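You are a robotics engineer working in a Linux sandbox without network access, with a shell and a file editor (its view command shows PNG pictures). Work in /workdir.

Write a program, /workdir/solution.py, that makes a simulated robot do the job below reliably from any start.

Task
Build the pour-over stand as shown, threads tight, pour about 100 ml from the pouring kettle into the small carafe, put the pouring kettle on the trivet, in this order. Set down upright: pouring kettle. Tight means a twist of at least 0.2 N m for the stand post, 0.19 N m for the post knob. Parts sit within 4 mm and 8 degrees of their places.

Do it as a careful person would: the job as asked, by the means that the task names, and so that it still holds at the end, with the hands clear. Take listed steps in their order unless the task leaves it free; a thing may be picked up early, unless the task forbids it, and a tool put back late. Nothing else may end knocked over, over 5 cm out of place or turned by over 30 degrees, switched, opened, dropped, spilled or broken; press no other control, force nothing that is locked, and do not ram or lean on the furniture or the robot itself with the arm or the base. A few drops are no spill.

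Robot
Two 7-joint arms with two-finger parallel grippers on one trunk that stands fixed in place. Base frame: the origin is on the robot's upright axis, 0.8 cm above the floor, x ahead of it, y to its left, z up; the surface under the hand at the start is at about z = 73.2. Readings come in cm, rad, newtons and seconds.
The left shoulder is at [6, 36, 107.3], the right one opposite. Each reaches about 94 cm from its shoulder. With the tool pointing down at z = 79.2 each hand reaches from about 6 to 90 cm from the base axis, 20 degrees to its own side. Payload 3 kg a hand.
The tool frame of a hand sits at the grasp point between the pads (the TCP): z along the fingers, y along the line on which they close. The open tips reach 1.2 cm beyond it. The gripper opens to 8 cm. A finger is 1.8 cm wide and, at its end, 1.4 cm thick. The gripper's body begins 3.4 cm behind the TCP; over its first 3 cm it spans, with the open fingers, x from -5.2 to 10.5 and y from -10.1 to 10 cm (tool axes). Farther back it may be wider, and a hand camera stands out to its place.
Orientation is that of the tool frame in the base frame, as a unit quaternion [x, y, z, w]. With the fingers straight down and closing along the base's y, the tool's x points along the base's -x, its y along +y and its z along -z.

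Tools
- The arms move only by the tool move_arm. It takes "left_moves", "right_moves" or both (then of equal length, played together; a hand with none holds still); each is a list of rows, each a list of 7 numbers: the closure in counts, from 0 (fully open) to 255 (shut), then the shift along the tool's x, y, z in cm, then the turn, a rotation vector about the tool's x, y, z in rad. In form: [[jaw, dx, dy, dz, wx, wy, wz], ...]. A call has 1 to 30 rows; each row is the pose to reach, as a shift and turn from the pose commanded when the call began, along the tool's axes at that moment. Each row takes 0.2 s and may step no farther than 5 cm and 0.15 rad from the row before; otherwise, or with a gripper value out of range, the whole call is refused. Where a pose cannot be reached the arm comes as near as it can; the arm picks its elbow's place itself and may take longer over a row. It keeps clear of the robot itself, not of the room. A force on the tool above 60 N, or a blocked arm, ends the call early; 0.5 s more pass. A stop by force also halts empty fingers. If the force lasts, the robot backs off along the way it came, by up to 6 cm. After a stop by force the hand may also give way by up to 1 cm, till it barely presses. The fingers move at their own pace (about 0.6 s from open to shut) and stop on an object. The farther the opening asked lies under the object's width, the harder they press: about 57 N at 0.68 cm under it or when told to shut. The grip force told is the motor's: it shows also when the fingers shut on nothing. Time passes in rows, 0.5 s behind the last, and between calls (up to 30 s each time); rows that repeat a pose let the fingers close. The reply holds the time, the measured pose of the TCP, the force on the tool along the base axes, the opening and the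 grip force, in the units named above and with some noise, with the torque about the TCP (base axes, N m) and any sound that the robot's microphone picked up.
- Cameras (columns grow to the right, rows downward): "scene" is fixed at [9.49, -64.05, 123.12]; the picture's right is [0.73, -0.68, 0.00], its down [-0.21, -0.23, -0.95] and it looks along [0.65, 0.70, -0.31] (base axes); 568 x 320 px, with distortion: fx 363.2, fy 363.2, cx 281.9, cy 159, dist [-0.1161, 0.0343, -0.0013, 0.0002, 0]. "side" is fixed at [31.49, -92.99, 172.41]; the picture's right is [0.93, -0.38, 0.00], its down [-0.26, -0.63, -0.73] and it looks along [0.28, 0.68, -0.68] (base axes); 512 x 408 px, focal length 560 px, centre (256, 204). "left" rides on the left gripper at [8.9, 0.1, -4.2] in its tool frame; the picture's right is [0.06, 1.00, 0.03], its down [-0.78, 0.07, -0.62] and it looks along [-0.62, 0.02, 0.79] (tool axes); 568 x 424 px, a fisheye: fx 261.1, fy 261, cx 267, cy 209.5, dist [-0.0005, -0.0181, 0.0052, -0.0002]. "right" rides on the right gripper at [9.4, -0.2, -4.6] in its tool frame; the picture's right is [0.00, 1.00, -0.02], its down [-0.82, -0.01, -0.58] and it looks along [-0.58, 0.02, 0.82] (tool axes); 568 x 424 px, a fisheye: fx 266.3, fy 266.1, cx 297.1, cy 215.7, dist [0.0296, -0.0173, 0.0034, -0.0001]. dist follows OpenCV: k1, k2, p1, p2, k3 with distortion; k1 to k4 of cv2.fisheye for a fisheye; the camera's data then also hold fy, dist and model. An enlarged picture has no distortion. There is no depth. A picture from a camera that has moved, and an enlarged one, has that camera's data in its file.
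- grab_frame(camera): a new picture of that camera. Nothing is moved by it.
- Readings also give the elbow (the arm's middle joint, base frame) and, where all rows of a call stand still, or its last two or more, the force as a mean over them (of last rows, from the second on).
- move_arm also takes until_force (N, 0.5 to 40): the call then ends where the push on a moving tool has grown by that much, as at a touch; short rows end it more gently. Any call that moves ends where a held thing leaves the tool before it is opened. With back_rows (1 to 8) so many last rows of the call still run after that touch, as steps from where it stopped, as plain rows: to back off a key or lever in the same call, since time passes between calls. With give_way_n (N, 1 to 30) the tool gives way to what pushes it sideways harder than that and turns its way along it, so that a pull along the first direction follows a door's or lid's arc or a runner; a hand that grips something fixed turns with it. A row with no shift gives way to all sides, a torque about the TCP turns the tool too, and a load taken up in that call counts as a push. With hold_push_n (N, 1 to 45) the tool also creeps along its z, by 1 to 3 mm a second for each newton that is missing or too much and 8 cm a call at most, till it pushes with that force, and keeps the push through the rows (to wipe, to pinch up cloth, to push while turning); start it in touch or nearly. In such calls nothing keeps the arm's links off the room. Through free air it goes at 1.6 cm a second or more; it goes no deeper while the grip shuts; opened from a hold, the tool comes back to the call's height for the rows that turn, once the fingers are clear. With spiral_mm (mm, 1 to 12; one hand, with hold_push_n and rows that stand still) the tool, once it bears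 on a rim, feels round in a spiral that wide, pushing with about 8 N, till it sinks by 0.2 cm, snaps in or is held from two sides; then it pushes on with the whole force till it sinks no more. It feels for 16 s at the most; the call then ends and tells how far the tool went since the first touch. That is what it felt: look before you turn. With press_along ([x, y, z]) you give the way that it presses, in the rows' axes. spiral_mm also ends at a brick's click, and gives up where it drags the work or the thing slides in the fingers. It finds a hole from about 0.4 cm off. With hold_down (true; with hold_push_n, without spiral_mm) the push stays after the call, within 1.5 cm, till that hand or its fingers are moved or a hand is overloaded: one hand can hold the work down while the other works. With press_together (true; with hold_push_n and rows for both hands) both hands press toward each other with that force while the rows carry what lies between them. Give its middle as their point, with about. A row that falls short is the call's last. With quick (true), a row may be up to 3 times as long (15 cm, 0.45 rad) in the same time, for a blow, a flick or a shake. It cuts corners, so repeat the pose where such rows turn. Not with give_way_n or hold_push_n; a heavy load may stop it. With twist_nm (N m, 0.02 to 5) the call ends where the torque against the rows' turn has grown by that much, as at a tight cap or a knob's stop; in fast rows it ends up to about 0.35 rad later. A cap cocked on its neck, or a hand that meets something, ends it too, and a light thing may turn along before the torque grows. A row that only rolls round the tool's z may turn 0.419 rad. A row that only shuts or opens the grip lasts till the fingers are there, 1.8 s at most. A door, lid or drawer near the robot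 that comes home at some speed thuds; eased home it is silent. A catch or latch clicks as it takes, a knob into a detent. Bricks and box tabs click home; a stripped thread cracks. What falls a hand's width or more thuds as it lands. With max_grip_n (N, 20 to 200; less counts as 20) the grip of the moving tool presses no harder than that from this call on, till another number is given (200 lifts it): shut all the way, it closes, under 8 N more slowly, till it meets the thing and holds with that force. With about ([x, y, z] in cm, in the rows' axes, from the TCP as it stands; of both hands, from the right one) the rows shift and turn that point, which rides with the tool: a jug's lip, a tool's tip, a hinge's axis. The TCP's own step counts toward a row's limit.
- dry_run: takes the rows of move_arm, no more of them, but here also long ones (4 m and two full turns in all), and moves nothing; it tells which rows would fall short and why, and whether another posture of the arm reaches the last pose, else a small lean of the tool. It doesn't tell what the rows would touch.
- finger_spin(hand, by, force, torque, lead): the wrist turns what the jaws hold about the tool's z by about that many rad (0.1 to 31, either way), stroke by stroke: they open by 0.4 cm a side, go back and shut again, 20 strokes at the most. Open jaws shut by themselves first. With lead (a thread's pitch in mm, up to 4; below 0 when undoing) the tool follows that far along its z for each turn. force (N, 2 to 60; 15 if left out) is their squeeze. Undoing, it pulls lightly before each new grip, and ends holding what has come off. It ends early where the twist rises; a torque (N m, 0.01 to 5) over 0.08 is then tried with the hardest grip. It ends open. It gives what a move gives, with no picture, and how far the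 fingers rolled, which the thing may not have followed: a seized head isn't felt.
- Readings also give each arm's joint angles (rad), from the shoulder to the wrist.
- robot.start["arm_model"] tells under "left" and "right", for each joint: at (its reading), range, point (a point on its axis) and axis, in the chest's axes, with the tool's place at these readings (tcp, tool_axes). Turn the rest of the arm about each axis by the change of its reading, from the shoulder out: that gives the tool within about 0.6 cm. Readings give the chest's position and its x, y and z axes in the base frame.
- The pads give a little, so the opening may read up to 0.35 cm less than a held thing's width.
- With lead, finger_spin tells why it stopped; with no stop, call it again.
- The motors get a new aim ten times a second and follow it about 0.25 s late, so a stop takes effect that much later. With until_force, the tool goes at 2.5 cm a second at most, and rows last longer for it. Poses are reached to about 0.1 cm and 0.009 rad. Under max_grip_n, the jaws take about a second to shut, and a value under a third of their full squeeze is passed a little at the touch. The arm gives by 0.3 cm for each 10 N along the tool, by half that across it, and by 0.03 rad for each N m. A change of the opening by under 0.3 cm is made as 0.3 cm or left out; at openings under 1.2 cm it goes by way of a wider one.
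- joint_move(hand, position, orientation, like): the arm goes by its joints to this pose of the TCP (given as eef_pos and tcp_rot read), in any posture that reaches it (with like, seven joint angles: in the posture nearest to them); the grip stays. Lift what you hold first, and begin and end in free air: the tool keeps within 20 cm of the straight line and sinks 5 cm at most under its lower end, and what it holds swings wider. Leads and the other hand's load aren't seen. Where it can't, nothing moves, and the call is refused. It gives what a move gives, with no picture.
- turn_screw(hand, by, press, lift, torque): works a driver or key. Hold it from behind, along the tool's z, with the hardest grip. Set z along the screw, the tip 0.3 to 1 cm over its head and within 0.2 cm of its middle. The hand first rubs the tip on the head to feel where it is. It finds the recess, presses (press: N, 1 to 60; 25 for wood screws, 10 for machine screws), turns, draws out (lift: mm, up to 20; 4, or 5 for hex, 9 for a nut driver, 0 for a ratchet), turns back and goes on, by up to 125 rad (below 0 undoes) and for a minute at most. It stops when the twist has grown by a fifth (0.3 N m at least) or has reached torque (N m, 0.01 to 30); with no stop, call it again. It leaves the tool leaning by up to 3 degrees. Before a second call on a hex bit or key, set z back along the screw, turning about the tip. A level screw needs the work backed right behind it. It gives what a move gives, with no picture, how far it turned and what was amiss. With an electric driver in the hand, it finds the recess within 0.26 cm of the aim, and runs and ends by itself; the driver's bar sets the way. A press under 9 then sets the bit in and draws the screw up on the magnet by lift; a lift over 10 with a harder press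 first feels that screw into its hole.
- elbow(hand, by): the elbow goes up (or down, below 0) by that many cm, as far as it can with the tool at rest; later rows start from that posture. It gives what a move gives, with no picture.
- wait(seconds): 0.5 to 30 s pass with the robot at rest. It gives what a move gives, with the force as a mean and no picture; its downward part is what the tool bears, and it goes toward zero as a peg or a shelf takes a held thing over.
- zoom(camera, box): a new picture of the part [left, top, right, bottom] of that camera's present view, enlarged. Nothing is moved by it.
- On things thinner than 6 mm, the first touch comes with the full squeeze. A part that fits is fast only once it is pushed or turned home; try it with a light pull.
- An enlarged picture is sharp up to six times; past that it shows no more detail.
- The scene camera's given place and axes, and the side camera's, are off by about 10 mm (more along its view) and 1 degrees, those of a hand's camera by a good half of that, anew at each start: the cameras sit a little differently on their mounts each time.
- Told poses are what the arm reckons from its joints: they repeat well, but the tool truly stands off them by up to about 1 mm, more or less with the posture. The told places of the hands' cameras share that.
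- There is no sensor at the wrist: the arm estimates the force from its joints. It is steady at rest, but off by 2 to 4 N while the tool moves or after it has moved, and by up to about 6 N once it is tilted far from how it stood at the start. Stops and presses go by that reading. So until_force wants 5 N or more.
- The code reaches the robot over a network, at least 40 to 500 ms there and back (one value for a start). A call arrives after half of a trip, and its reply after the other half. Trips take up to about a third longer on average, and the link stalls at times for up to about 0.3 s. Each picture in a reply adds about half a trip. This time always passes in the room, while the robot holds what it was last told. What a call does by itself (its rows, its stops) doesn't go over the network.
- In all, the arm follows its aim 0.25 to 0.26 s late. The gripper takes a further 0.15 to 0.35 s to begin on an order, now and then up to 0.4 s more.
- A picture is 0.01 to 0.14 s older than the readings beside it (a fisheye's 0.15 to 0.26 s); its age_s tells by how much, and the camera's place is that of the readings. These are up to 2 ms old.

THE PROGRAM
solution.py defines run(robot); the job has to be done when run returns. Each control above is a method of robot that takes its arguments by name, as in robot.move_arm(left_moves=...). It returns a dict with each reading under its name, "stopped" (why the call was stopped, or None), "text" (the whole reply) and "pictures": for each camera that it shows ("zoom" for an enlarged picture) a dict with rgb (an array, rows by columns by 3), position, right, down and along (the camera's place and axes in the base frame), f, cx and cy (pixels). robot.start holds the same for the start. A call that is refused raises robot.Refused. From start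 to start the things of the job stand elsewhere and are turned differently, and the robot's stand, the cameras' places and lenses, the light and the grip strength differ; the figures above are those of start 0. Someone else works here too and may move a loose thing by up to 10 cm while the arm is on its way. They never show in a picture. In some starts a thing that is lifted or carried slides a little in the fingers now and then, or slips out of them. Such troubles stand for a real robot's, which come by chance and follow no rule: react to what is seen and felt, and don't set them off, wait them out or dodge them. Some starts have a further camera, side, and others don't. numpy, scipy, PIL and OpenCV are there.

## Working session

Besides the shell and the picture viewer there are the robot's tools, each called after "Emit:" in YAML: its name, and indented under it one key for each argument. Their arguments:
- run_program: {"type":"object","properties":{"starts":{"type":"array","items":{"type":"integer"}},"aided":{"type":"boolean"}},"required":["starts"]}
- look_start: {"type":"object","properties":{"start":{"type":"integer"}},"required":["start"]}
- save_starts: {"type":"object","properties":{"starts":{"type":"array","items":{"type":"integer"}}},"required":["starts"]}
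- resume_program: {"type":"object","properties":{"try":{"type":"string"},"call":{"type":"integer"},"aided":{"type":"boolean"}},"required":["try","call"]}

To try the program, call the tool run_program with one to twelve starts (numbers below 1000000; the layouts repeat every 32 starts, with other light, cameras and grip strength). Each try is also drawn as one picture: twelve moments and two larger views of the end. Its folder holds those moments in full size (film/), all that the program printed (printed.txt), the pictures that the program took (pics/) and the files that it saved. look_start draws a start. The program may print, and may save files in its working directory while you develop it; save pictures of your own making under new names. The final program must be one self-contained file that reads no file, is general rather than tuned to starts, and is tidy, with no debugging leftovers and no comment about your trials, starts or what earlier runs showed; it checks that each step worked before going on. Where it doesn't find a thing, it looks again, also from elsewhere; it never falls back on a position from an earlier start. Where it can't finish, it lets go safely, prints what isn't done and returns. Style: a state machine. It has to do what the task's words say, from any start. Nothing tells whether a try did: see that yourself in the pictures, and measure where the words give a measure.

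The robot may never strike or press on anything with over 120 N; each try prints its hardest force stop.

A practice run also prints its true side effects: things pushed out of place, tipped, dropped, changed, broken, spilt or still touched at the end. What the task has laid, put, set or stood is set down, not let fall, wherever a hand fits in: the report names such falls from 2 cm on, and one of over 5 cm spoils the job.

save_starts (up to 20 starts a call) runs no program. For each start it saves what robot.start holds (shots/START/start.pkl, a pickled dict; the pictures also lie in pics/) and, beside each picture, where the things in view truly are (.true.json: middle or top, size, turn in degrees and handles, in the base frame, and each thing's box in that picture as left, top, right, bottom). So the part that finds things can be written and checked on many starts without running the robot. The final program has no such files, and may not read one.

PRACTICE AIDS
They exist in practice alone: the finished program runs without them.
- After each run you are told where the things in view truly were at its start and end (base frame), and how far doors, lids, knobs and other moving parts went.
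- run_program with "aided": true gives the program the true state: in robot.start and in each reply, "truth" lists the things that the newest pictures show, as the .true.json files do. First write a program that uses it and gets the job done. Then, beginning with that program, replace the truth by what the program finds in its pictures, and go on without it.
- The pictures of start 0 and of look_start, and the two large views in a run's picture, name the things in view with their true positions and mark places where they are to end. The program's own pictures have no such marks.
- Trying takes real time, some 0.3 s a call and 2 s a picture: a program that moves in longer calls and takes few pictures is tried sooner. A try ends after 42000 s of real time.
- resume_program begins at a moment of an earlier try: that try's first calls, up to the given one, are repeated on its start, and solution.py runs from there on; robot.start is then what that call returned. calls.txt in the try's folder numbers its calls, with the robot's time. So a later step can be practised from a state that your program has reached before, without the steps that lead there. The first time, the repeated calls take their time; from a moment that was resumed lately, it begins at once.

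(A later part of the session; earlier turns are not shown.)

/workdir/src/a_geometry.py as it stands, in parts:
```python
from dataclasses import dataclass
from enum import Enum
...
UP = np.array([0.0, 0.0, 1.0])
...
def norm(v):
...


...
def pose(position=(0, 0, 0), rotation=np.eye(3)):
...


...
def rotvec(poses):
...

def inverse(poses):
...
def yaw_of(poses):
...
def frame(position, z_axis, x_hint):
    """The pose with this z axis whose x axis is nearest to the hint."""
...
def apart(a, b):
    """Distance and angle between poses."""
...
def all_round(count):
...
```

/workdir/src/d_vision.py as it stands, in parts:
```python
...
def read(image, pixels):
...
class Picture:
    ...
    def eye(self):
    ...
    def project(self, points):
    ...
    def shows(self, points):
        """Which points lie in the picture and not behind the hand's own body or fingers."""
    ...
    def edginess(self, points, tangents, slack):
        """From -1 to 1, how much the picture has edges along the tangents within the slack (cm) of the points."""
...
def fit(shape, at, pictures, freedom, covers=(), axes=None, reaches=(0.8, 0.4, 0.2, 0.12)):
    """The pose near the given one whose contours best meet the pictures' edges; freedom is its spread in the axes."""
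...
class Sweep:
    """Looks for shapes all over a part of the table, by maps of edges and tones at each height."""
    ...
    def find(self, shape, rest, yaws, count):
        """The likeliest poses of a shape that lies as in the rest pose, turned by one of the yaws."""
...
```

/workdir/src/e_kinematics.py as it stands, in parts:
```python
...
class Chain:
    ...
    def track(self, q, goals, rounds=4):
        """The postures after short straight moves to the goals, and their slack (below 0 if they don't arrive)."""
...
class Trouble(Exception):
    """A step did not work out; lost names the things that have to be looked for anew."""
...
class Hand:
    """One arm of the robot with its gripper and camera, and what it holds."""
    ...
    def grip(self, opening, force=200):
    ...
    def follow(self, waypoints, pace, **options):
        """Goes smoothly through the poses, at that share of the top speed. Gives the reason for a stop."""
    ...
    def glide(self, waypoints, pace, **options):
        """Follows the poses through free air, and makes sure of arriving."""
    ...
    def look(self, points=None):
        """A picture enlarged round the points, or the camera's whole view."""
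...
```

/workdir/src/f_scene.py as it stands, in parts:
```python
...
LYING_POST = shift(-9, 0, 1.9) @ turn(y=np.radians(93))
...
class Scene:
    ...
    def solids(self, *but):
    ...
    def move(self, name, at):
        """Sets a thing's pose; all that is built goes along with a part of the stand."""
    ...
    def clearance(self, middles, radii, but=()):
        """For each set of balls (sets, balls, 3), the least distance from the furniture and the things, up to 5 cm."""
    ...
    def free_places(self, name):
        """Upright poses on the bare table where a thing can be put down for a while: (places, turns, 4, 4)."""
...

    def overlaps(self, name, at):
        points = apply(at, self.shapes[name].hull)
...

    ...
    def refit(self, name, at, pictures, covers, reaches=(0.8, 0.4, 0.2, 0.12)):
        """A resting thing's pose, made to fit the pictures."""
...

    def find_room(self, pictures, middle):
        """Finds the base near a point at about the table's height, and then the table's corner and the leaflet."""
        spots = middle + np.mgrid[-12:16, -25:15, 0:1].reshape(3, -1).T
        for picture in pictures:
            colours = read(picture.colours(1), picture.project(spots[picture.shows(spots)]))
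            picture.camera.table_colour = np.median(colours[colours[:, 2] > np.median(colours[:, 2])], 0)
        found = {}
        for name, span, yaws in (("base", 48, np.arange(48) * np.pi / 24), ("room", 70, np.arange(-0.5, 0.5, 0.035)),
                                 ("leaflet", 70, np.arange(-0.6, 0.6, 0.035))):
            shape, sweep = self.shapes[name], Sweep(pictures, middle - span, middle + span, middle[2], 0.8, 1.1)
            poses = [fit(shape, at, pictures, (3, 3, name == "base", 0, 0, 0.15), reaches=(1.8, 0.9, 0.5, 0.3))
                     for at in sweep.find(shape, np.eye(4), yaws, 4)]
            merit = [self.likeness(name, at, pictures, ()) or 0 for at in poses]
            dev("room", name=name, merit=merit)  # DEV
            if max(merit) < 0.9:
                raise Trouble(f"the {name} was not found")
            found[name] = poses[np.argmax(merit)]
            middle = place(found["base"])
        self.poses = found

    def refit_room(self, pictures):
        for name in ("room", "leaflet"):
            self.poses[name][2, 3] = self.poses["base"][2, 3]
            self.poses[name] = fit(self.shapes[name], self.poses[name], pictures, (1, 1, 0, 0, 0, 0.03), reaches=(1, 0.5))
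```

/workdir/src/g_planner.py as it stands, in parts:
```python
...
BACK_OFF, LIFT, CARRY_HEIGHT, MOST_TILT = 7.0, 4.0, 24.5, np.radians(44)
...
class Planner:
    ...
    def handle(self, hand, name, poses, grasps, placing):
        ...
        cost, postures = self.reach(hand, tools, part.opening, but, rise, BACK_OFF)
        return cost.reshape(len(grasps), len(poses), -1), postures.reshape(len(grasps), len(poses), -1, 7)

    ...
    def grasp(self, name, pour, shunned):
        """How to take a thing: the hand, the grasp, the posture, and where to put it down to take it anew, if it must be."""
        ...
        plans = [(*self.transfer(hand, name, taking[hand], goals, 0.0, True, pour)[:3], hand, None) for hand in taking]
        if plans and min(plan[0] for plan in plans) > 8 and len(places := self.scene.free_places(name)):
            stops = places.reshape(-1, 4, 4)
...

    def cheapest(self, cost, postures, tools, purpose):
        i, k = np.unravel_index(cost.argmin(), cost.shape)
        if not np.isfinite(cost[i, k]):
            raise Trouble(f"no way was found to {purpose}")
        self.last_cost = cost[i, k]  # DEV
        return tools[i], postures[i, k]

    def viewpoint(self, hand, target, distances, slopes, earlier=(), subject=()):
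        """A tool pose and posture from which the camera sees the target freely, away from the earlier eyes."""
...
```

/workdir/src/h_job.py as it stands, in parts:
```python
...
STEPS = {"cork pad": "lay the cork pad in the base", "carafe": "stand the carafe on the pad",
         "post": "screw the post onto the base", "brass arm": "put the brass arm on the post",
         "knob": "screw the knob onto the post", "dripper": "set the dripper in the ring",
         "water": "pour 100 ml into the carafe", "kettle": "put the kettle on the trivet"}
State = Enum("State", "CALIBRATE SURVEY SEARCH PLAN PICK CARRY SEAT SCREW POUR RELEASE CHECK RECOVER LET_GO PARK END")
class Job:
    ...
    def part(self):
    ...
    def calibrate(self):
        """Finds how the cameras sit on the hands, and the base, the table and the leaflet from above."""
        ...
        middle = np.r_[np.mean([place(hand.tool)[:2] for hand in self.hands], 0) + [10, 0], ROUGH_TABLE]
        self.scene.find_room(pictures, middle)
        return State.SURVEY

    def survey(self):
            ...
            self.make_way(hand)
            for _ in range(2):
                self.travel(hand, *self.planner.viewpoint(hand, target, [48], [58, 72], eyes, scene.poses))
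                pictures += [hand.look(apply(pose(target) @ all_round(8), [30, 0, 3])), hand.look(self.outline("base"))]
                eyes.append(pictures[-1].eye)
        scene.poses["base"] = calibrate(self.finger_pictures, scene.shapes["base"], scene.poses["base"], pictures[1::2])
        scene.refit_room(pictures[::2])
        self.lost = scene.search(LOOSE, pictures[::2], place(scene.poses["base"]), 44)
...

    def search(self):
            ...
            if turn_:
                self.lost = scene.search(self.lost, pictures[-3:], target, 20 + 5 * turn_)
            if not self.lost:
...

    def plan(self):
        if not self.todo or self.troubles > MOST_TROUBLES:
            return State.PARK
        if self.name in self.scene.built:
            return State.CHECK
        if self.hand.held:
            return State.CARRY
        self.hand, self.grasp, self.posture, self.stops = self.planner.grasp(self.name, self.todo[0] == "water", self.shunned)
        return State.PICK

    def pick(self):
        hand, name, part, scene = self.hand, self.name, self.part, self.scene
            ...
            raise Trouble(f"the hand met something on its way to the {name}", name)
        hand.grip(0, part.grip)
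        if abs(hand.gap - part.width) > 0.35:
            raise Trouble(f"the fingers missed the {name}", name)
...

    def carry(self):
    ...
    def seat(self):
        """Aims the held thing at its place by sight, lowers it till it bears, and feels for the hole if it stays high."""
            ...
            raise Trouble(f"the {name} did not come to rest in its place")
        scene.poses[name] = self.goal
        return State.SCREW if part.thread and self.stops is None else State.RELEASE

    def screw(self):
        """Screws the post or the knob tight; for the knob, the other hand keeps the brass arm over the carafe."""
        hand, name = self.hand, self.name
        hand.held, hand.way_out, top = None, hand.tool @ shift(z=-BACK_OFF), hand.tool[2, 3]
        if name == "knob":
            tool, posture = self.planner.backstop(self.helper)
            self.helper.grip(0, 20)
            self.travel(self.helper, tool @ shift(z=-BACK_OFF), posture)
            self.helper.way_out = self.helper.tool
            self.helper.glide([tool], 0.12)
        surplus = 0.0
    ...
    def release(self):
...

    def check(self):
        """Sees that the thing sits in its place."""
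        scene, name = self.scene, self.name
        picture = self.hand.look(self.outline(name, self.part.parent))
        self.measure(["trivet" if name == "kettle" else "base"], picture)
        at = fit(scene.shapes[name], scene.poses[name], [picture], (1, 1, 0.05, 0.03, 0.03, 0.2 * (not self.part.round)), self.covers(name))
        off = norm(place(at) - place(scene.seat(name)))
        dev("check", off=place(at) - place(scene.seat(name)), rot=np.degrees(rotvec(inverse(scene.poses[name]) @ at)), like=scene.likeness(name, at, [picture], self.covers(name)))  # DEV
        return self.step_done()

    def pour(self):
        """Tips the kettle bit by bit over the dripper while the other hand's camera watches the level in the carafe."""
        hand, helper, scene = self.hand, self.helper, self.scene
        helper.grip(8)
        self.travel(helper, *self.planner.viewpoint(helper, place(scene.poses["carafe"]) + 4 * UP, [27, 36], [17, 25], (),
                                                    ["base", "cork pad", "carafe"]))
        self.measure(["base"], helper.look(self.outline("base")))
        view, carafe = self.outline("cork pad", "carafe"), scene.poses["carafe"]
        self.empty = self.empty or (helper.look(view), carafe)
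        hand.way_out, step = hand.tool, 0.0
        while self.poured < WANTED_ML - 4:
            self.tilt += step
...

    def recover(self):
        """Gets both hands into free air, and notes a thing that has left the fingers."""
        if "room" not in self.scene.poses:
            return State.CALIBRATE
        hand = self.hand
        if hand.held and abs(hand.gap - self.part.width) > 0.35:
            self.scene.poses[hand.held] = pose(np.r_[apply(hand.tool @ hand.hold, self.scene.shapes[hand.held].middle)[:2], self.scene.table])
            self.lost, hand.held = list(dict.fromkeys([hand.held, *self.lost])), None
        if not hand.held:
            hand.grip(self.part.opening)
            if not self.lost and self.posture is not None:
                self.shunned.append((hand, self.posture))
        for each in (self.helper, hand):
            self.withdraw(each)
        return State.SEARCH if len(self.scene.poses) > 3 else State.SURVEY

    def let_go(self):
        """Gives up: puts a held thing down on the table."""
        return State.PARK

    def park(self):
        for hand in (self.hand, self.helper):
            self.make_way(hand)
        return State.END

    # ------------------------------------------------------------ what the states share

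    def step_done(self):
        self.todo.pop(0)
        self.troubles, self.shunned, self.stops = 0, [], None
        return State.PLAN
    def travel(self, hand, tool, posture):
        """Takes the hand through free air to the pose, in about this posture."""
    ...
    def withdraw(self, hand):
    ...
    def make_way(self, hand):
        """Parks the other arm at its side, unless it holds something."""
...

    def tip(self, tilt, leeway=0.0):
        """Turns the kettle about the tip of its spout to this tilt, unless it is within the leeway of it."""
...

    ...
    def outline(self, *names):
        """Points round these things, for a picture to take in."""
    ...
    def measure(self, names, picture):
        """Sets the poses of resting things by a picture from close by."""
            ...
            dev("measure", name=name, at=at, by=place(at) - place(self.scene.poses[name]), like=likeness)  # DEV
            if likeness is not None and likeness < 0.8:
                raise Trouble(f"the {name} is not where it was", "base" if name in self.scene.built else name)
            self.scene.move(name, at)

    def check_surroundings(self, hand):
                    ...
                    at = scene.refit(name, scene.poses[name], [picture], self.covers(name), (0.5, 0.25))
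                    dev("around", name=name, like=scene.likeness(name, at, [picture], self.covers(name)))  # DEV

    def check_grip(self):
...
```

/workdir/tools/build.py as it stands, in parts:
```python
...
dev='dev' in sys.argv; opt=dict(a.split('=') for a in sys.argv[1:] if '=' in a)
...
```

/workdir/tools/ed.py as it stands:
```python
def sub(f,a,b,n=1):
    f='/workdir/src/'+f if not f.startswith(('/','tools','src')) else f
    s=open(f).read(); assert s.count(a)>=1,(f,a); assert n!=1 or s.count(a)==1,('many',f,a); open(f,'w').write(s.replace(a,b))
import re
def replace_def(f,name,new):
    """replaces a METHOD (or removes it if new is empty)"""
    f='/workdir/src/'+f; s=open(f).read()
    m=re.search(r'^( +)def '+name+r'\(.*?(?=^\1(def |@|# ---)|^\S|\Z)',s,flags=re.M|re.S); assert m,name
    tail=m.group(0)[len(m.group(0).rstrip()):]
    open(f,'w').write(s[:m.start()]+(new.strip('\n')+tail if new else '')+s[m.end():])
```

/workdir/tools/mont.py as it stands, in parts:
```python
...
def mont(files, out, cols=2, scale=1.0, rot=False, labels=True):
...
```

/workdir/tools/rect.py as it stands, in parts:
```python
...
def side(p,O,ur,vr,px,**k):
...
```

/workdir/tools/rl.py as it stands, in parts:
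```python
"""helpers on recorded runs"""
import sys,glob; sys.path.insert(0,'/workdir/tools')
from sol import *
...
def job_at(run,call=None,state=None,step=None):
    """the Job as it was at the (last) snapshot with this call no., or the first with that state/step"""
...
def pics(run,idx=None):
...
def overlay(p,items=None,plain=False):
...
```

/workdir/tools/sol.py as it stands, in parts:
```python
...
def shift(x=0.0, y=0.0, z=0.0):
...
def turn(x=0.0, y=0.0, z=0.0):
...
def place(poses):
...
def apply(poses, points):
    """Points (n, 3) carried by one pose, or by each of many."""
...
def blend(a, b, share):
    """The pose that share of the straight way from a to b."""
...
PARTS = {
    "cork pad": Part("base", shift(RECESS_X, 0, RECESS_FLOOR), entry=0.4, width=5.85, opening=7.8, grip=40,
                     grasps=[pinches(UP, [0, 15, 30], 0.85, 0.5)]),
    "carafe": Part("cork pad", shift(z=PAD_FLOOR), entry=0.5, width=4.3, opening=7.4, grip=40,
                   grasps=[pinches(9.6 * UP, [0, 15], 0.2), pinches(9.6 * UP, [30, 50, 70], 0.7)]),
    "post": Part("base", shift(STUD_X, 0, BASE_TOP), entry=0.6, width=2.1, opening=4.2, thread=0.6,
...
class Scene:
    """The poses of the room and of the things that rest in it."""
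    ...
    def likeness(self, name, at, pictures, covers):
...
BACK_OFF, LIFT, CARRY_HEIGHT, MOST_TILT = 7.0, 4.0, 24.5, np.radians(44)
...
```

View /workdir/tmp/a.png

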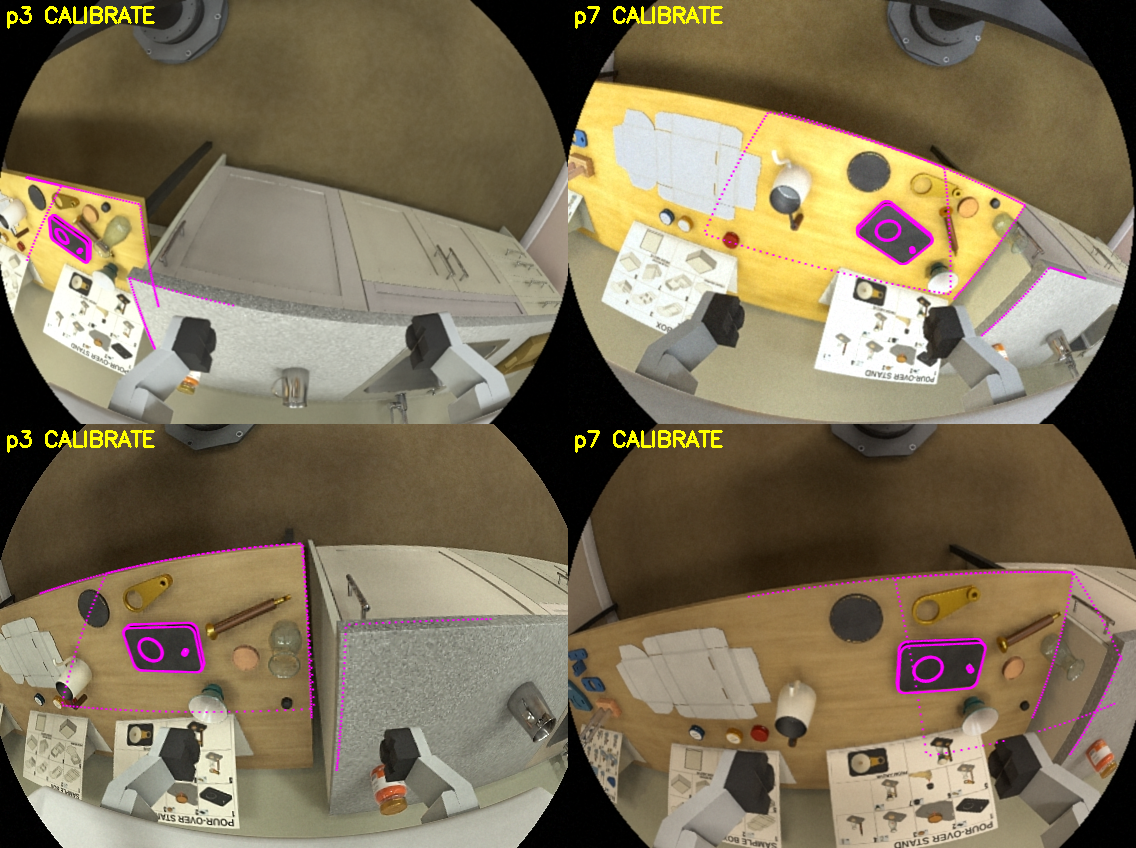

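```bash
cd /workdir/tools; cat > /workdir/tmp/t.py <<'E'
import sys; sys.path.insert(0,'/workdir/tools')
from rl import *
ims=[]
for r in ('034:8','035:13'):
    P=list(pics(r,[3,7])); sc=Scene(); 
    mid=np.r_[np.mean([place(p.tool)[:2] for p in P],0)+[10,0],73.8]
    spots = mid + np.mgrid[-12:16, -25:15, 0:1].reshape(3, -1).T
    for picture in P:
        colours = read(picture.colours(1), picture.project(spots[picture.shows(spots)]))
        picture.camera.table_colour = np.median(colours[colours[:, 2] > np.median(colours[:, 2])], 0)
    items=[]
    for name, span, yaws in (("base", 48, np.arange(48) * np.pi / 24), ("room", 70, np.arange(-0.5, 0.5, 0.035))):
        shape, sweep = sc.shapes[name], Sweep(P, mid - span, mid + span, mid[2], 0.8, 1.1)
        poses = [fit(shape, at, P, (3, 3, name == "base", 0, 0, 0.15), reaches=(1.8, 0.9, 0.5, 0.3)) for at in sweep.find(shape, np.eye(4), yaws, 4)]
        merit = [sc.likeness(name, at, P, ()) or 0 for at in poses]
        items.append((name,poses[np.argmax(merit)])); mid=place(items[0][1])
    t=time.time()
    x,y,yaw=np.mgrid[36:47,-52:-16,-0.45:0.45:0.05].reshape(3,-1)
    poses=items[1][1]@shift(x,y)@turn(z=yaw); pts,tan,_=(v[::3] for v in sc.shapes['leaflet'].edges)
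    X=apply(poses,pts); T=tan@np.swapaxes(poses[:,:3,:3],1,2)
    score=sum((p.edginess(X,T,1.1)*p.shows(X)).sum(1) for p in P)
    i=score.argmax(); at=fit(sc.shapes['leaflet'],poses[i],P,(3,3,0,0,0,.15),reaches=(1.8,.9,.5,.3))
    print(time.time()-t,x[i],y[i],yaw[i],score[i],sc.likeness('leaflet',at,P,()))
    items.append(('leaflet',at))
    ims+=[overlay(p,items) for p in P]
mont(ims,'/workdir/tmp/a.png',2,1.0)
E
python /workdir/tmp/t.py
```

```text
0.2739145755767822 41.0 -23.0 -0.09999999999999998 51.822575649876065 0.9571525506013627
0.24711894989013672 44.0 -41.0 0.04999999999999999 47.279046431657925 1.1797746330920713
```

View /workdir/tmp/a.png

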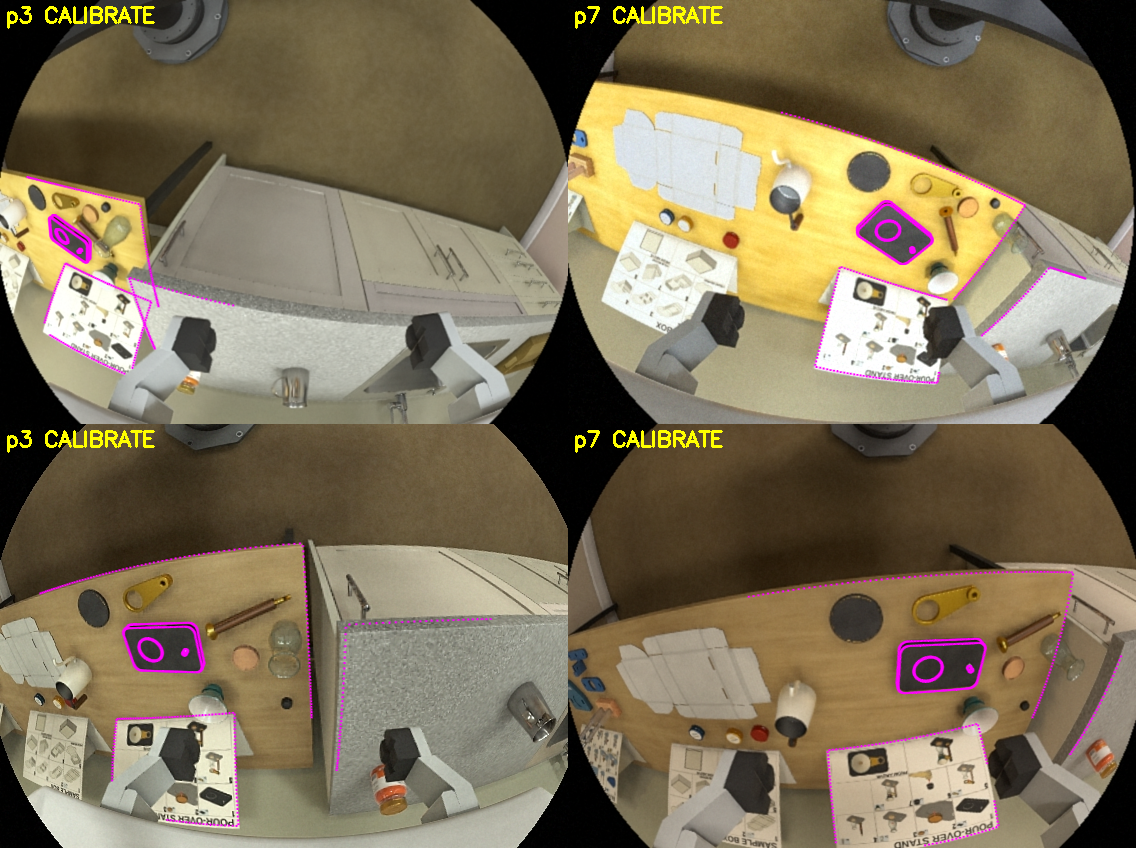

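```bash
cd /workdir
PYTHONPATH=tools python - <<'E'
from ed import *
replace_def('f_scene.py','find_room','''
    def find_room(self, pictures, middle):
        """Finds the base near a point at about the table's height, then the table's corner and the leaflet behind the base."""
        spots = middle + np.mgrid[-12:16, -25:15, 0:1].reshape(3, -1).T
        for picture in pictures:
            colours = read(picture.colours(1), picture.project(spots[picture.shows(spots)]))
            picture.camera.table_colour = np.median(colours[colours[:, 2] > np.median(colours[:, 2])], 0)

        def best_fit(name, poses, least):
            poses = [fit(self.shapes[name], at, pictures, (3, 3, name == "base", 0, 0, 0.15), reaches=(1.8, 0.9, 0.5, 0.3))
                     for at in poses]
            merit = [self.likeness(name, at, pictures, ()) or 0 for at in poses]
            dev("room", name=name, merit=merit)  # DEV
            if max(merit) < least:
                raise Trouble(f"the {name} was not found")
            return poses[np.argmax(merit)]

        def swept(name, near, span, yaws):
            return Sweep(pictures, near - span, near + span, near[2], 0.8, 1.1).find(self.shapes[name], np.eye(4), yaws, 4)

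        base = best_fit("base", swept("base", middle, 48, np.arange(48) * np.pi / 24), 0.9)
        room = best_fit("room", swept("room", place(base), 70, np.arange(-0.5, 0.5, 0.035)), 0.9)
        behind, aside, yaw = np.mgrid[14:30, -20:21, -0.45:0.46:0.05].reshape(3, -1)
        tries = pose(place(base), room[:3, :3]) @ shift(behind, aside) @ turn(z=yaw)
        points, tangents, _ = (v[::3] for v in self.shapes["leaflet"].edges)
        points, tangents = apply(tries, points), apply(pose(rotation=tries[:, :3, :3]), tangents)
        score = sum((picture.edginess(points, tangents, 1.1) * picture.shows(points)).sum(1) for picture in pictures)
        self.poses = {"base": base, "room": room, "leaflet": best_fit("leaflet", tries[np.argsort(-score)[:4]], 0.7)}
''')
replace_def('f_scene.py','search','''
    def search(self, names, pictures, middle, span, least=1.15):
        """Looks for the things within the span of a point and at their seats. Gives those that it doesn't find."""
        sweep, missing = Sweep(pictures, middle - span, middle + span, self.table), list(names)
        for name in names:
            covers = self.solids(*(other for other in missing if other != "base" or name == "base"))
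            turns = np.arange(60) * np.pi / 30
            rests = [(np.eye(4), turns if name in ("base", "kettle", "brass arm") else np.zeros(1))]
            rests += [(LYING_POST, turns)] * (name == "post")
            found = [self.refit(name, at, pictures, covers) for rest in rests for at in sweep.find(self.shapes[name], *rest, 6)]
            found = [at for at in found if not self.overlaps(name, at, missing)]
            if name in PARTS and PARTS[name].parent in self.built:
                found += [fit(self.shapes[name], at, pictures, (0.5, 0.5, 0.5, 0.05, 0.05, 0.2 * (name == "brass arm")), covers)
                          for at in shift(z=[0, PARTS[name].thread + PARTS[name].entry]) @ self.seat(name)]
            merit = [self.likeness(name, at, pictures, covers) or 0 for at in found]
            dev("search", name=name, merit=sorted(merit)[:-4:-1])  # DEV
            if max(merit, default=0) >= least:
                self.move(name, found[np.argmax(merit)])
                missing.remove(name)
        return missing
''')
replace_def('f_scene.py','overlaps','''
    def overlaps(self, name, at, but):
        points = apply(at, self.shapes[name].hull)
        return np.mean(self.clearance(points[:, None], 0, [*but, *self.built * (name in self.built)]) < 0.25) > 0.05

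    def is_seated(self, name):
        """Whether a thing is in its place, or on its thread over it."""
        off = inverse(self.seat(name)) @ self.poses[name]
        leeway = 1.0 if name == "kettle" else 0.33
        return (norm(place(off)[:2]) < leeway and abs(off[2, 3]) < PARTS[name].thread + 0.5 and off[2, 2] > np.cos(0.1)
                and (name != "brass arm" or abs(yaw_of(off)) < 0.05))
''')
sub('h_job.py','''        self.scene.find_room(pictures, middle)
''','''        self.scene.find_room(pictures, middle)
        self.troubles = 0
''')
sub('h_job.py','''        scene.poses["base"] = calibrate(self.finger_pictures, scene.shapes["base"], scene.poses["base"], pictures[1::2])
''','''        for _ in range(2):
            base = max(scene.poses["base"] @ all_round(2), key=lambda at: scene.likeness("base", at, pictures[1::2], ()) or 0)
            scene.poses["base"] = calibrate(self.finger_pictures, scene.shapes["base"], base, pictures[1::2])
''')
sub('h_job.py','target, 20 + 5 * turn_)','target, 20 + 5 * turn_, 1.19 - 0.04 * turn_)')
sub('h_job.py','''        for hand in (self.hand, self.helper):
            self.make_way(hand)
''','''        for hand in (self.hand, self.helper) if self.scene.poses else ():
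            self.make_way(hand)
''')
replace_def('h_job.py','plan','''
    def plan(self):
        if not self.todo:
            return State.PARK
        if self.name in self.scene.built:
            return State.CHECK
        if self.hand.held:
            return State.CARRY
        self.hand, self.grasp, self.posture, self.stops = self.planner.grasp(self.name, self.todo[0] == "water", self.shunned)
        return State.PICK
''')
sub('h_job.py','''        hand.grip(0, part.grip)
        if abs(hand.gap''','''        if part.thread and scene.is_seated(name):
            return State.SCREW
        hand.grip(0, part.grip)
        if abs(hand.gap''')
sub('h_job.py','''        scene.poses[name] = self.goal
        return State.SCREW if part.thread and self.stops is None else State.RELEASE
''','''        scene.poses[name] = self.goal
        if not part.thread or self.stops is not None:
            return State.RELEASE
        foot = place(hand.tool @ hand.hold)
        on_axis = frame(foot + UP * part.grasps[0, 2, 3], -UP, hand.tool[:3, 0])
        far, angle = apart(hand.tool, on_axis)
        dev("axis", far=far, angle=angle)  # DEV
        if far > 0.25 or angle > 0.035:
            hand.grip(part.width + 1.2)
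            hand.held, hand.way_out = None, on_axis @ shift(z=-BACK_OFF)
            hand.glide([on_axis], 0.1)
        return State.SCREW
''')
replace_def('h_job.py','check','''
    def check(self):
        """Sees that the thing sits in its place."""
        scene, name, hand = self.scene, self.name, self.hand
        if self.troubles:
            middle = apply(scene.poses[name], scene.shapes[name].middle)
            self.travel(hand, *self.planner.viewpoint(hand, middle, [28, 36], [45, 60], (), scene.built + [name]))
        picture, covers = hand.look(self.outline(name, self.part.parent)), self.covers(name)
        self.measure(["trivet" if name == "kettle" else "base"], picture)
        freedom = (1, 1, 0.05, 0.03, 0.03, 0.2 * (not self.part.round))
        at = scene.poses[name] = fit(scene.shapes[name], scene.poses[name], [picture], freedom, covers)
        likeness = scene.likeness(name, at, [picture], covers) or 0
        dev("check", name=name, at=at, off=place(at) - place(scene.seat(name)), rot=np.degrees(rotvec(inverse(scene.seat(name)) @ at)), like=likeness)  # DEV
        if name == "knob": dev("armyaw", rot=np.degrees(rotvec(inverse(scene.seat("brass arm")) @ fit(scene.shapes["brass arm"], scene.seat("brass arm"), [picture], (0.3, 0.3, 0.05, 0.01, 0.01, 0.2), self.covers("brass arm")))))  # DEV
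        if not self.part.thread and (likeness < 0.8 or not scene.is_seated(name)):
            scene.built = [other for other in scene.built if other != name]
            raise Trouble(f"the {name} is not in its place", *[name] * (likeness < 1.1))
        if name in scene.built:
            scene.poses[name] = scene.seat(name)
        return self.step_done()
''')
replace_def('h_job.py','recover','''
    def recover(self):
        """Gets both hands into free air, and notes a thing that has left the fingers."""
        hand, scene = self.hand, self.scene
        if not scene.poses:
            return State.CALIBRATE
        if hand.held and abs(hand.gap - self.part.width) > 0.35:
            middle = apply(hand.tool @ hand.hold, scene.shapes[hand.held].middle)
            scene.poses[hand.held] = pose(np.r_[middle[:2], scene.table])
            self.lost, hand.held = list(dict.fromkeys([hand.held, *self.lost])), None
        if hand.held and self.troubles % 3 == 0 and len(places := scene.free_places(hand.held)):
            self.stops = places.reshape(-1, 4, 4)
        if not hand.held:
            hand.grip(self.part.opening)
            if self.posture is not None and self.troubles > bool(self.lost):
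                self.shunned.append((hand, self.posture))
        for each in (self.helper, hand):
            self.withdraw(each)
        return State.SEARCH if len(scene.poses) > 3 else State.SURVEY
''')
replace_def('h_job.py','let_go','''
    def let_go(self):
        """Gives up: puts a held thing down on a free place of the table, or else on what is under it."""
        hand, scene = self.hand, self.scene
        self.recover()
        if hand.held:
            self.stops = scene.free_places(hand.held).reshape(-1, 4, 4)
            with suppress(Trouble, self.robot.Refused):
                self.carry()
            hand.follow([shift(z=scene.table - 0.7 - (hand.tool @ hand.hold)[2, 3]) @ hand.tool], 0.08, until_force=6)
            scene.poses[hand.held] = hand.tool @ hand.hold
            self.release()
        return State.PARK
''')
sub('a_geometry.py','from dataclasses','from contextlib import suppress\nfrom dataclasses')
sub('g_planner.py','''        i, k = np.unravel_index(cost.argmin(), cost.shape)
        if not np.isfinite(cost[i, k]):
            raise Trouble(f"no way was found to {purpose}")
''','''        if not np.isfinite(cost).any():
            raise Trouble(f"no way was found to {purpose}")
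        i, k = np.unravel_index(cost.argmin(), cost.shape)
''')
sub('g_planner.py','''cost.reshape(len(grasps), len(poses), -1), postures.reshape(len(grasps), len(poses), -1, 7)''','''cost.reshape(len(grasps), len(poses), 6), postures.reshape(len(grasps), len(poses), 6, 7)''')
sub('g_planner.py','''        if plans and min(plan[0] for plan in plans) > 8 and len(places := self.scene.free_places(name)):''','''        awkward = plans and min(plan[0] for plan in plans) > 8 and not self.scene.is_seated(name)
        if awkward and len(places := self.scene.free_places(name)):''')
sub('h_job.py','''                    dev("around", name=name, like=scene.likeness(name, at, [picture], self.covers(name)))  # DEV
''','''                    likeness = scene.likeness(name, at, [picture], self.covers(name))
                    if (likeness or 2) < 1.1: dev("around", name=name, like=likeness)  # DEV
                    if likeness is not None and likeness < 0.8:
                        raise Trouble(f"the {name} has been moved", name)
''')
sub('h_job.py','''            if likeness is not None and likeness < 0.8:
                raise Trouble(f"the {name} is not where it was"''','''            if likeness is not None and likeness < 1.0 - 0.04 * self.troubles - 0.2 * (name in self.scene.built[1:]):
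                raise Trouble(f"the {name} is not where it was"''')
E
python tools/build.py dev until=PLAN; grep -c . runs/034_start7/log.txt
```

```text
1800 lines
8
```

Emit:
run_program:
  starts: [8,13]
  aided: true

```text
start 8: the program ran to its end; ended at 66 s after 45 calls; force stops 0; side effects: none; picture: runs/036_start8/film.png
truly, at the start (base frame, cm): cork pad middle [63.4, -7.0, 74.0], turned -89.0 degrees; small carafe middle [67.0, 5.3, 79.5], turned -16.0 degrees; brass arm middle [58.6, -17.2, 74.3], turned -96.0 degrees; cone dripper middle [85.3, -9.8, 76.9], turned -164.0 degrees; stand post middle [72.0, -9.6, 74.7], turned 28.0 degrees; post knob middle [61.5, 1.0, 74.3], turned -115.0 degrees; pouring kettle middle [58.5, -51.6, 78.4], turned 9.0 degrees; trivet top [56.0, -34.2, 74.0], turned 147.0 degrees
truly, at the end (base frame, cm): cork pad middle [63.4, -7.0, 74.0], turned -89.0 degrees; small carafe middle [67.0, 5.3, 79.5], turned -16.0 degrees; brass arm middle [58.6, -17.2, 74.3], turned -96.0 degrees; cone dripper middle [85.3, -9.8, 76.9], turned -164.0 degrees; stand post middle [72.0, -9.6, 74.7], turned 28.0 degrees; post knob middle [61.5, 1.0, 74.3], turned -115.0 degrees; pouring kettle middle [58.5, -51.6, 78.4], turned 9.0 degrees; trivet top [56.0, -34.2, 74.0], turned 147.0 degrees; stand base middle [73.1, -25.3, 74.8], turned -126.0 degrees; trivet middle [56.0, -34.2, 73.7], turned -123.0 degrees
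truly, parts that move: sample box inner wall turns from 90 (shut) to 0 (open) degrees: -0 at the start, -0 to -0 on the way, -0 at the end; sample box wall top turns from 90 (shut) to 0 (open) degrees: -0 at the start, -0 to -0 on the way, -0 at the end; sample box left front ear turns from 90 (shut) to 0 (open) degrees: -0 at the start, -0 to -0 on the way, -0 at the end; sample box front wall turns from 90 (shut) to 0 (open) degrees: -0 at the start, -0 to -0 on the way, -0 at the end
poured 0 cpu 14

start 13: the program ran to its end; ended at 41 s after 36 calls; force stops 0; side effects: none; picture: runs/036_start13/film.png
truly, at the start (base frame, cm): cork pad middle [78.7, 22.2, 75.4], turned -175.0 degrees; small carafe middle [72.4, 31.1, 80.8], turned -115.0 degrees; brass arm middle [62.3, 2.3, 75.7], turned -68.0 degrees; cone dripper middle [88.9, 13.0, 78.2], turned -4.0 degrees; stand post middle [67.9, 23.9, 76.1], turned 113.0 degrees; post knob middle [92.4, 31.0, 75.6], turned 142.0 degrees; pouring kettle middle [83.1, -28.5, 79.8], turned -12.0 degrees; trivet top [65.1, -14.7, 75.4], turned 172.0 degrees; trivet middle [65.1, -14.7, 75.1], turned -98.0 degrees
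truly, at the end (base frame, cm): cork pad middle [78.7, 22.2, 75.4], turned -175.0 degrees; small carafe middle [72.4, 31.1, 80.8], turned -115.0 degrees; brass arm middle [62.3, 2.3, 75.7], turned -68.0 degrees; cone dripper middle [88.9, 13.0, 78.2], turned -4.0 degrees; stand post middle [67.9, 23.9, 76.1], turned 113.0 degrees; post knob middle [92.4, 31.0, 75.6], turned 142.0 degrees; pouring kettle middle [83.1, -28.5, 79.8], turned -12.0 degrees; trivet top [65.1, -14.7, 75.4], turned 172.0 degrees; stand base middle [76.2, 2.9, 76.2], turned -90.0 degrees; trivet middle [65.1, -14.7, 75.1], turned -98.0 degrees
poured 0 cpu 12
```

```bash
cd /workdir && cat > tools/sim.py <<'E'
"""sim.py [starts]: runs the state machine on kinematics alone (no vision), from surveyed scenes"""
from rl import *
SC={s:f'034:{s}' for s in (0,1,2,3,4,5,6,7,9,11,12)}; SC.update({14:'035:14',15:'035:15',10:'028',8:'036:8',13:'036:13'})
def mock(job,out):
    def swing(h,q,tool): h.t+=abs(q-h.q).max()*3+.5; h.q,h.tool=q.copy(),tool.copy()
    def follow(h,way,pace,**o):
        if 'until_force' in o and h.held: way=[shift(z=0.7)@way[-1]]
        a=h.tool
        for b in way:
            far,ang=apart(a,b)
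            for s in np.linspace(0,1,int(far/2+ang/.1)+2)[1:]:
                q,sl=h.chain.track(h.q[None],blend(a,b,s)[None])
                if sl[0]<0: out.append(f'[SLACK {job.state.name} {sl[0]:.2f}]')
                h.q=q[0]
            a=b
        h.tool=a.copy()
    def grip(h,o,f=200): h.gap=o if o else (job.part.width if h is job.hand else 0)
    Hand.swing,Hand.follow,Hand.grip=swing,follow,grip
    Hand.stay=lambda h,n,**o:None; Hand.look=lambda h,p=None:None
    def spin(h,t): h.follow([shift(z=-job.part.thread)@h.tool],1); return True
    Hand.spin=spin; Hand.twist=lambda h,m:1.0
    for h in job.hands: h.t=0
    job.measure=job.measure_hold=job.check_surroundings=lambda *a:None
    job.check=job.step_done
    def pour():
        hand,helper,scene=job.hand,job.helper,job.scene; helper.grip(8)
        job.travel(helper,*job.level_view()); out.append('view%.1f'%job.planner.last_cost)
        job.tip(MOST_TILT); r=job.planner.arm_room(hand,hand.q[None])[0]
        if r<1.5: out.append('[ARMS %.1f]'%r)
        job.tip(0.); return job.step_done()
    job.pour=pour
def simulate(job,quiet=False):
    out=[]; mock(job,out); job.todo=list(STEPS); job.troubles=0; job.stops=None; t=time.process_time()
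    while job.state is not State.END:
        st=job.state
        try: job.state=getattr(job,st.name.lower())()
        except Trouble as e: out.append(f'TROUBLE {st.name}: {e}'); break
        if st is State.PLAN and job.state is State.PICK: out.append('%s:%s%s%.1f'%(job.todo[0][:4],job.hand.side[0].upper(),'v'*(job.stops is not None),job.planner.last_cost))
        if st is State.SCREW and job.name=='knob': out.append('stop%.1f'%job.planner.last_cost)
    return ' '.join(out)+' | swing %.0f cpu %.0f'%(sum(h.t for h in job.hands),time.process_time()-t)
if __name__=='__main__':
    from multiprocessing import Pool
    def one(s): return f'{s} '+simulate(job_at(SC[s],state='PLAN'))
    with Pool(2) as p:
        for l in p.imap(one,[int(v) for v in sys.argv[1:]] or range(16)): print(l,flush=True)
E
PYTHONPATH=tools python - <<'E'
from ed import *
sub('h_job.py','''        self.travel(helper, *self.planner.viewpoint(helper, place(scene.poses["carafe"]) + 4 * UP, [27, 36], [17, 25], (),
                                                    ["base", "cork pad", "carafe"]))
''','''        self.travel(helper, *self.level_view())
''')
sub('h_job.py','''    def tip(self''','''    def level_view(self):
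        """The pose and posture in which the free hand watches the level in the carafe."""
        middle = place(self.scene.poses["carafe"]) + 4 * UP
        return self.planner.viewpoint(self.helper, middle, [27, 36], [17, 25], (), ["base", "cork pad", "carafe"])

    def tip(self''')
E
python tools/build.py dev; cd tools; python surv.py 036; time python sim.py
```

```text
1804 lines
8 [1.24 1.12 1.12 1.24] [1.16 1.18 0.72 1.17] [0.97 0.97 0.97 0.98] z-0.00 [ 21.1 -34. ] [ 40.  -23.7] -7.0
13 [0.98 0.88 0.88 0.65] [1.28 1.26 1.11 0.94] [1.2  1.2  1.2  1.19] z-0.17 [ 19.3 -33. ] [ 43.3 -41.1] 6.0
0 cork:R2.5 cara:R2.0 TROUBLE PLAN: no way was found to take the post | swing 22 cpu 2
1 cork:L2.4 cara:L2.3 post:Lv8.3 post:L1.7 bras:L1.8 knob:L2.1 stop2.4 drip:L1.7 wate:L3.1 view1.0 | swing 121 cpu 7
2 TROUBLE PLAN: no way was found to take the cork pad | swing 0 cpu 0
3 cork:L4.0 cara:L1.6 TROUBLE PLAN: no way was found to take the post | swing 23 cpu 2
4 cork:R2.3 cara:L2.1 TROUBLE PLAN: no way was found to take the post | swing 26 cpu 2
5 cork:L2.1 cara:L1.9 TROUBLE PLAN: no way was found to take the post | swing 27 cpu 2
6 cork:R2.2 cara:L2.2 TROUBLE PLAN: no way was found to take the post | swing 26 cpu 1
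7 cork:L2.0 cara:L1.6 TROUBLE PLAN: no way was found to take the post | swing 21 cpu 3
8 cork:R2.3 cara:R1.6 TROUBLE PLAN: no way was found to take the post | swing 14 cpu 2
9 cork:R2.0 cara:R1.8 post:Rv8.3 post:R1.6 bras:R1.7 knob:R2.1 stop3.1 drip:R1.9 wate:R3.6 view1.1 | swing 121 cpu 8
10 cork:L1.8 cara:L1.5 post:Lv8.6 post:L1.7 bras:L1.7 knob:L2.1 stop2.8 drip:L1.8 wate:L1.9 view1.0 | swing 116 cpu 8
11 cork:L2.4 cara:L1.7 post:Lv10.3 post:L1.6 bras:L2.0 TROUBLE PLAN: no way was found to take the knob | swing 69 cpu 5
12 cork:L2.9 cara:R1.6 TROUBLE PLAN: no way was found to take the post | swing 44 cpu 2
13 cork:L3.0 cara:L2.0 post:Lv8.6 post:L1.7 bras:L1.7 TROUBLE PLAN: no way was found to take the knob | swing 61 cpu 4
14 cork:R1.8 cara:L2.0 post:Lv8.6 post:L1.9 bras:L4.3 knob:L2.5 stop2.6 drip:L1.7 wate:R2.2 view1.0 | swing 131 cpu 8
15 cork:L2.4 cara:L2.8 TROUBLE PLAN: no way was found to take the post | swing 36 cpu 2
real	0m33.939s
user	1m2.018s
sys	0m0.193s
```

```bash
cd /workdir/tools; cat > top.py <<'E'
from sim import *
def top(job,title='',S=4.2):
    sc=job.scene; R=inverse(sc.poses['room']); im=np.full((int(62*S),int(92*S),3),255,np.uint8)
    px=lambda P:np.c_[(10-P[:,1])*S,(55-P[:,0])*S].astype(np.int32)
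    cv2.polylines(im,[px(np.array([(0,-90),(0,0),(68,0)]))],False,(0,0,0)); cv2.polylines(im,[px(np.array([(8,20),(8,4.9),(68,4.9)]))],False,(0,0,255))
    for n,at in sc.poses.items():
        if n=='room': continue
        P=apply(R@at,sc.shapes[n].hull)
        col={'carafe':(200,200,0),'cork pad':(0,140,255),'post':(20,40,120),'knob':(0,0,0),'dripper':(0,160,0),'brass arm':(0,200,220)}.get(n,(130,130,130))
        for u in px(P): cv2.circle(im,tuple(int(v) for v in u),2,col,-1)
    for h in job.hands:
        c=px(apply(R,h.chain.points[:1]))[0]; cv2.circle(im,(int(c[0]),int(c[1])),int(78*S),(255,0,0) if h.side=='left' else (255,0,255),1)
    cv2.putText(im,title,(300,250),0,.7,(0,0,0),2); return im
if __name__=='__main__':
    mont([top(job_at(SC[s],state='PLAN'),str(s)) for s in range(16)],'/workdir/tmp/a.png',4,1.0)
E
python top.py
```

```text
(no output)
```

View /workdir/tmp/a.png

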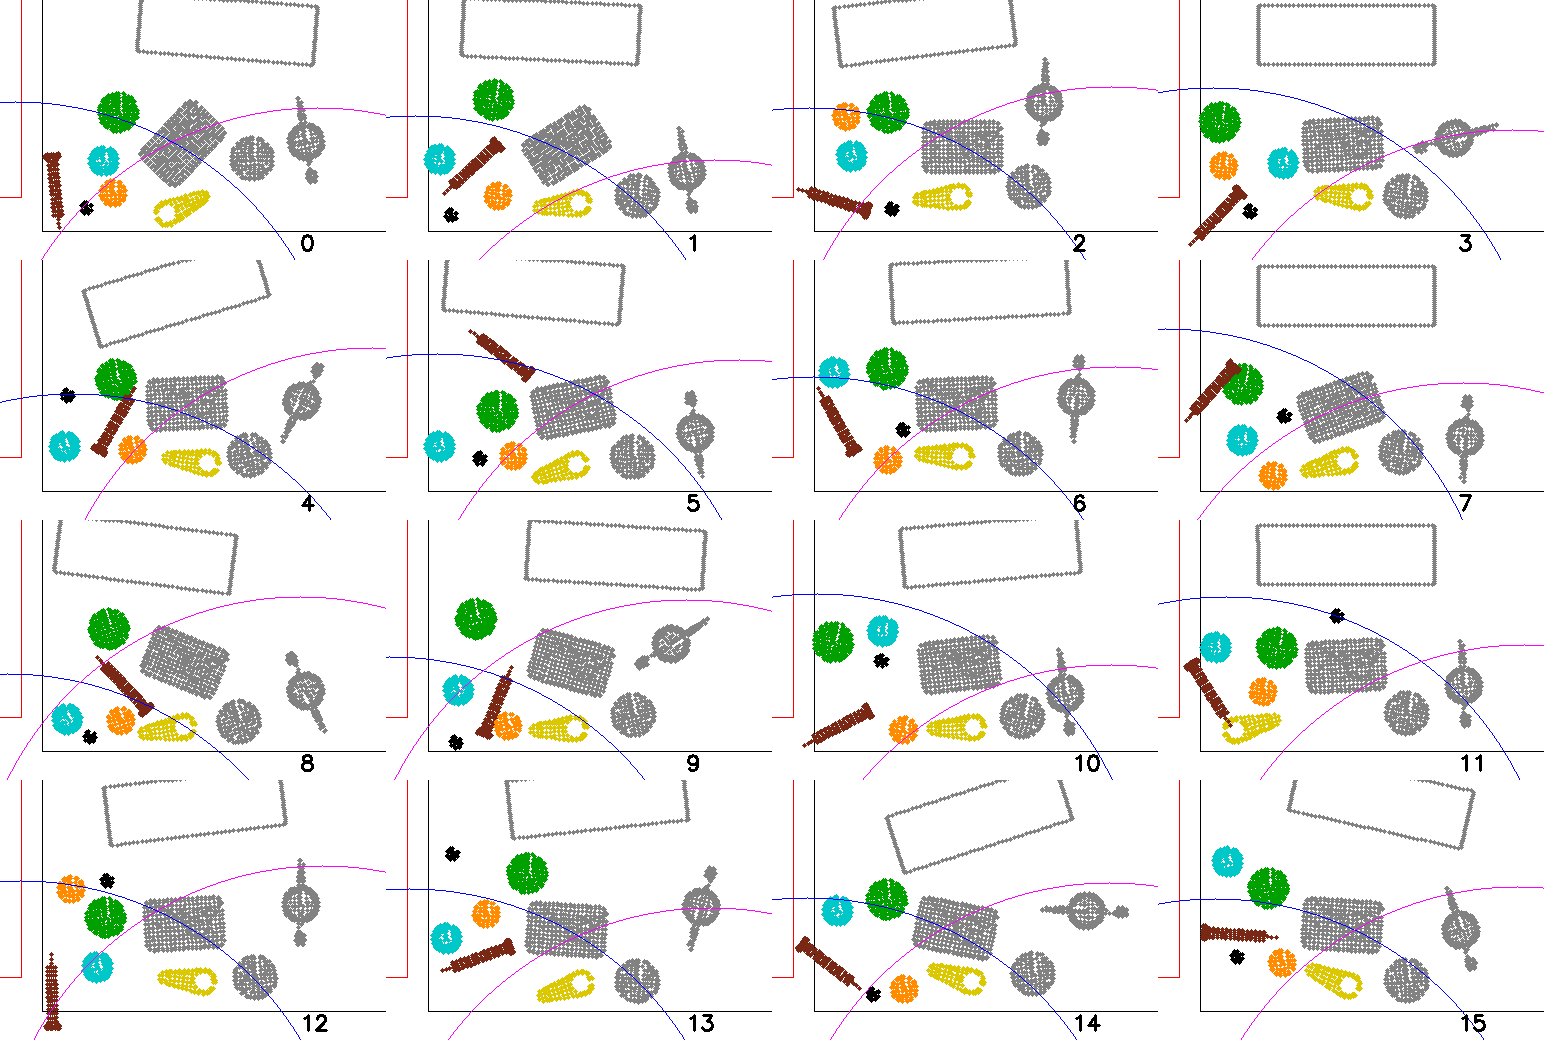

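```bash
cd /workdir
cd tools; cat > /workdir/tmp/t.py <<'E'
import sys; sys.path.insert(0,'/workdir/tools')
from top import *
def one(s):
    job=job_at(SC[s],state='PLAN'); r=simulate(job)
    if 'TROUBLE' not in r: return f'{s} ok',None
    pl,sc,name=job.planner,job.scene,job.name; part=PARTS[name]; out=f'{s} {name} places {len(sc.free_places(name))} '+str(place(inverse(sc.poses["room"])@sc.free_places(name)[:,0])[:,:2].round().tolist())
    for h in job.hands:
        c=pl.handle(h,name,sc.poses[name]@all_round(24),part.grasps,False)[0].min((1,2))
        stops=sc.free_places(name).reshape(-1,4,4)
        if np.isfinite(c).any(): out+=f'\n  {h.side} take {c.round(1)}\n      set {pl.setting(h,name,stops,False).min(1,initial=np.inf).round(1)}'
    im=top(job,str(s)); P=apply(inverse(sc.poses['room']),sc.clutter)
    for u in np.c_[(10-P[:,1])*4.2,(55-P[:,0])*4.2].astype(int): cv2.circle(im,tuple(int(v) for v in u),1,(255,0,0),-1)
    return out,im
from multiprocessing import Pool
with Pool(2) as p: R=p.map(one,[0,3,4,5,6,7,8,12,15])
for o,_ in R: print(o)
mont([im for _,im in R if im is not None],'/workdir/tmp/a.png',3,1.0)
E
python /workdir/tmp/t.py
```

```text
0 post places 4 [[18.0, -7.0], [10.0, -19.0], [31.0, -49.0], [6.0, -46.0]]
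3 post places 4 [[8.0, -64.0], [31.0, -50.0], [16.0, -14.0], [31.0, -17.0]]
4 post places 4 [[10.0, -14.0], [31.0, -52.0], [7.0, -64.0], [4.0, -25.0]]
  left take [inf inf inf inf inf inf inf inf 5.4 inf inf inf inf]
      set [0.8 1.  1.6 inf 1.  1.  1.  inf inf 1.  1.3 inf 1.2]
5 post places 4 [[31.0, -54.0], [31.0, -7.0], [19.0, -54.0], [31.0, -20.0]]
6 post places 4 [[12.0, -7.0], [31.0, -52.0], [6.0, -17.0], [6.0, -66.0]]
7 post places 4 [[30.0, -54.0], [10.0, -7.0], [31.0, -22.0], [10.0, -19.0]]
8 post places 4 [[14.0, -7.0], [31.0, -52.0], [8.0, -18.0], [31.0, -64.0]]
  right take [inf inf inf inf inf inf inf inf 1.1 inf inf inf inf]
      set [0.8 1.  1.4 inf 1.  1.  1.1 inf inf 1.  1.4 inf 1.3]
12 post places 4 [[8.0, -17.0], [31.0, -50.0], [7.0, -65.0], [14.0, -7.0]]
15 post places 4 [[7.0, -18.0], [31.0, -49.0], [19.0, -51.0], [22.0, -7.0]]
```

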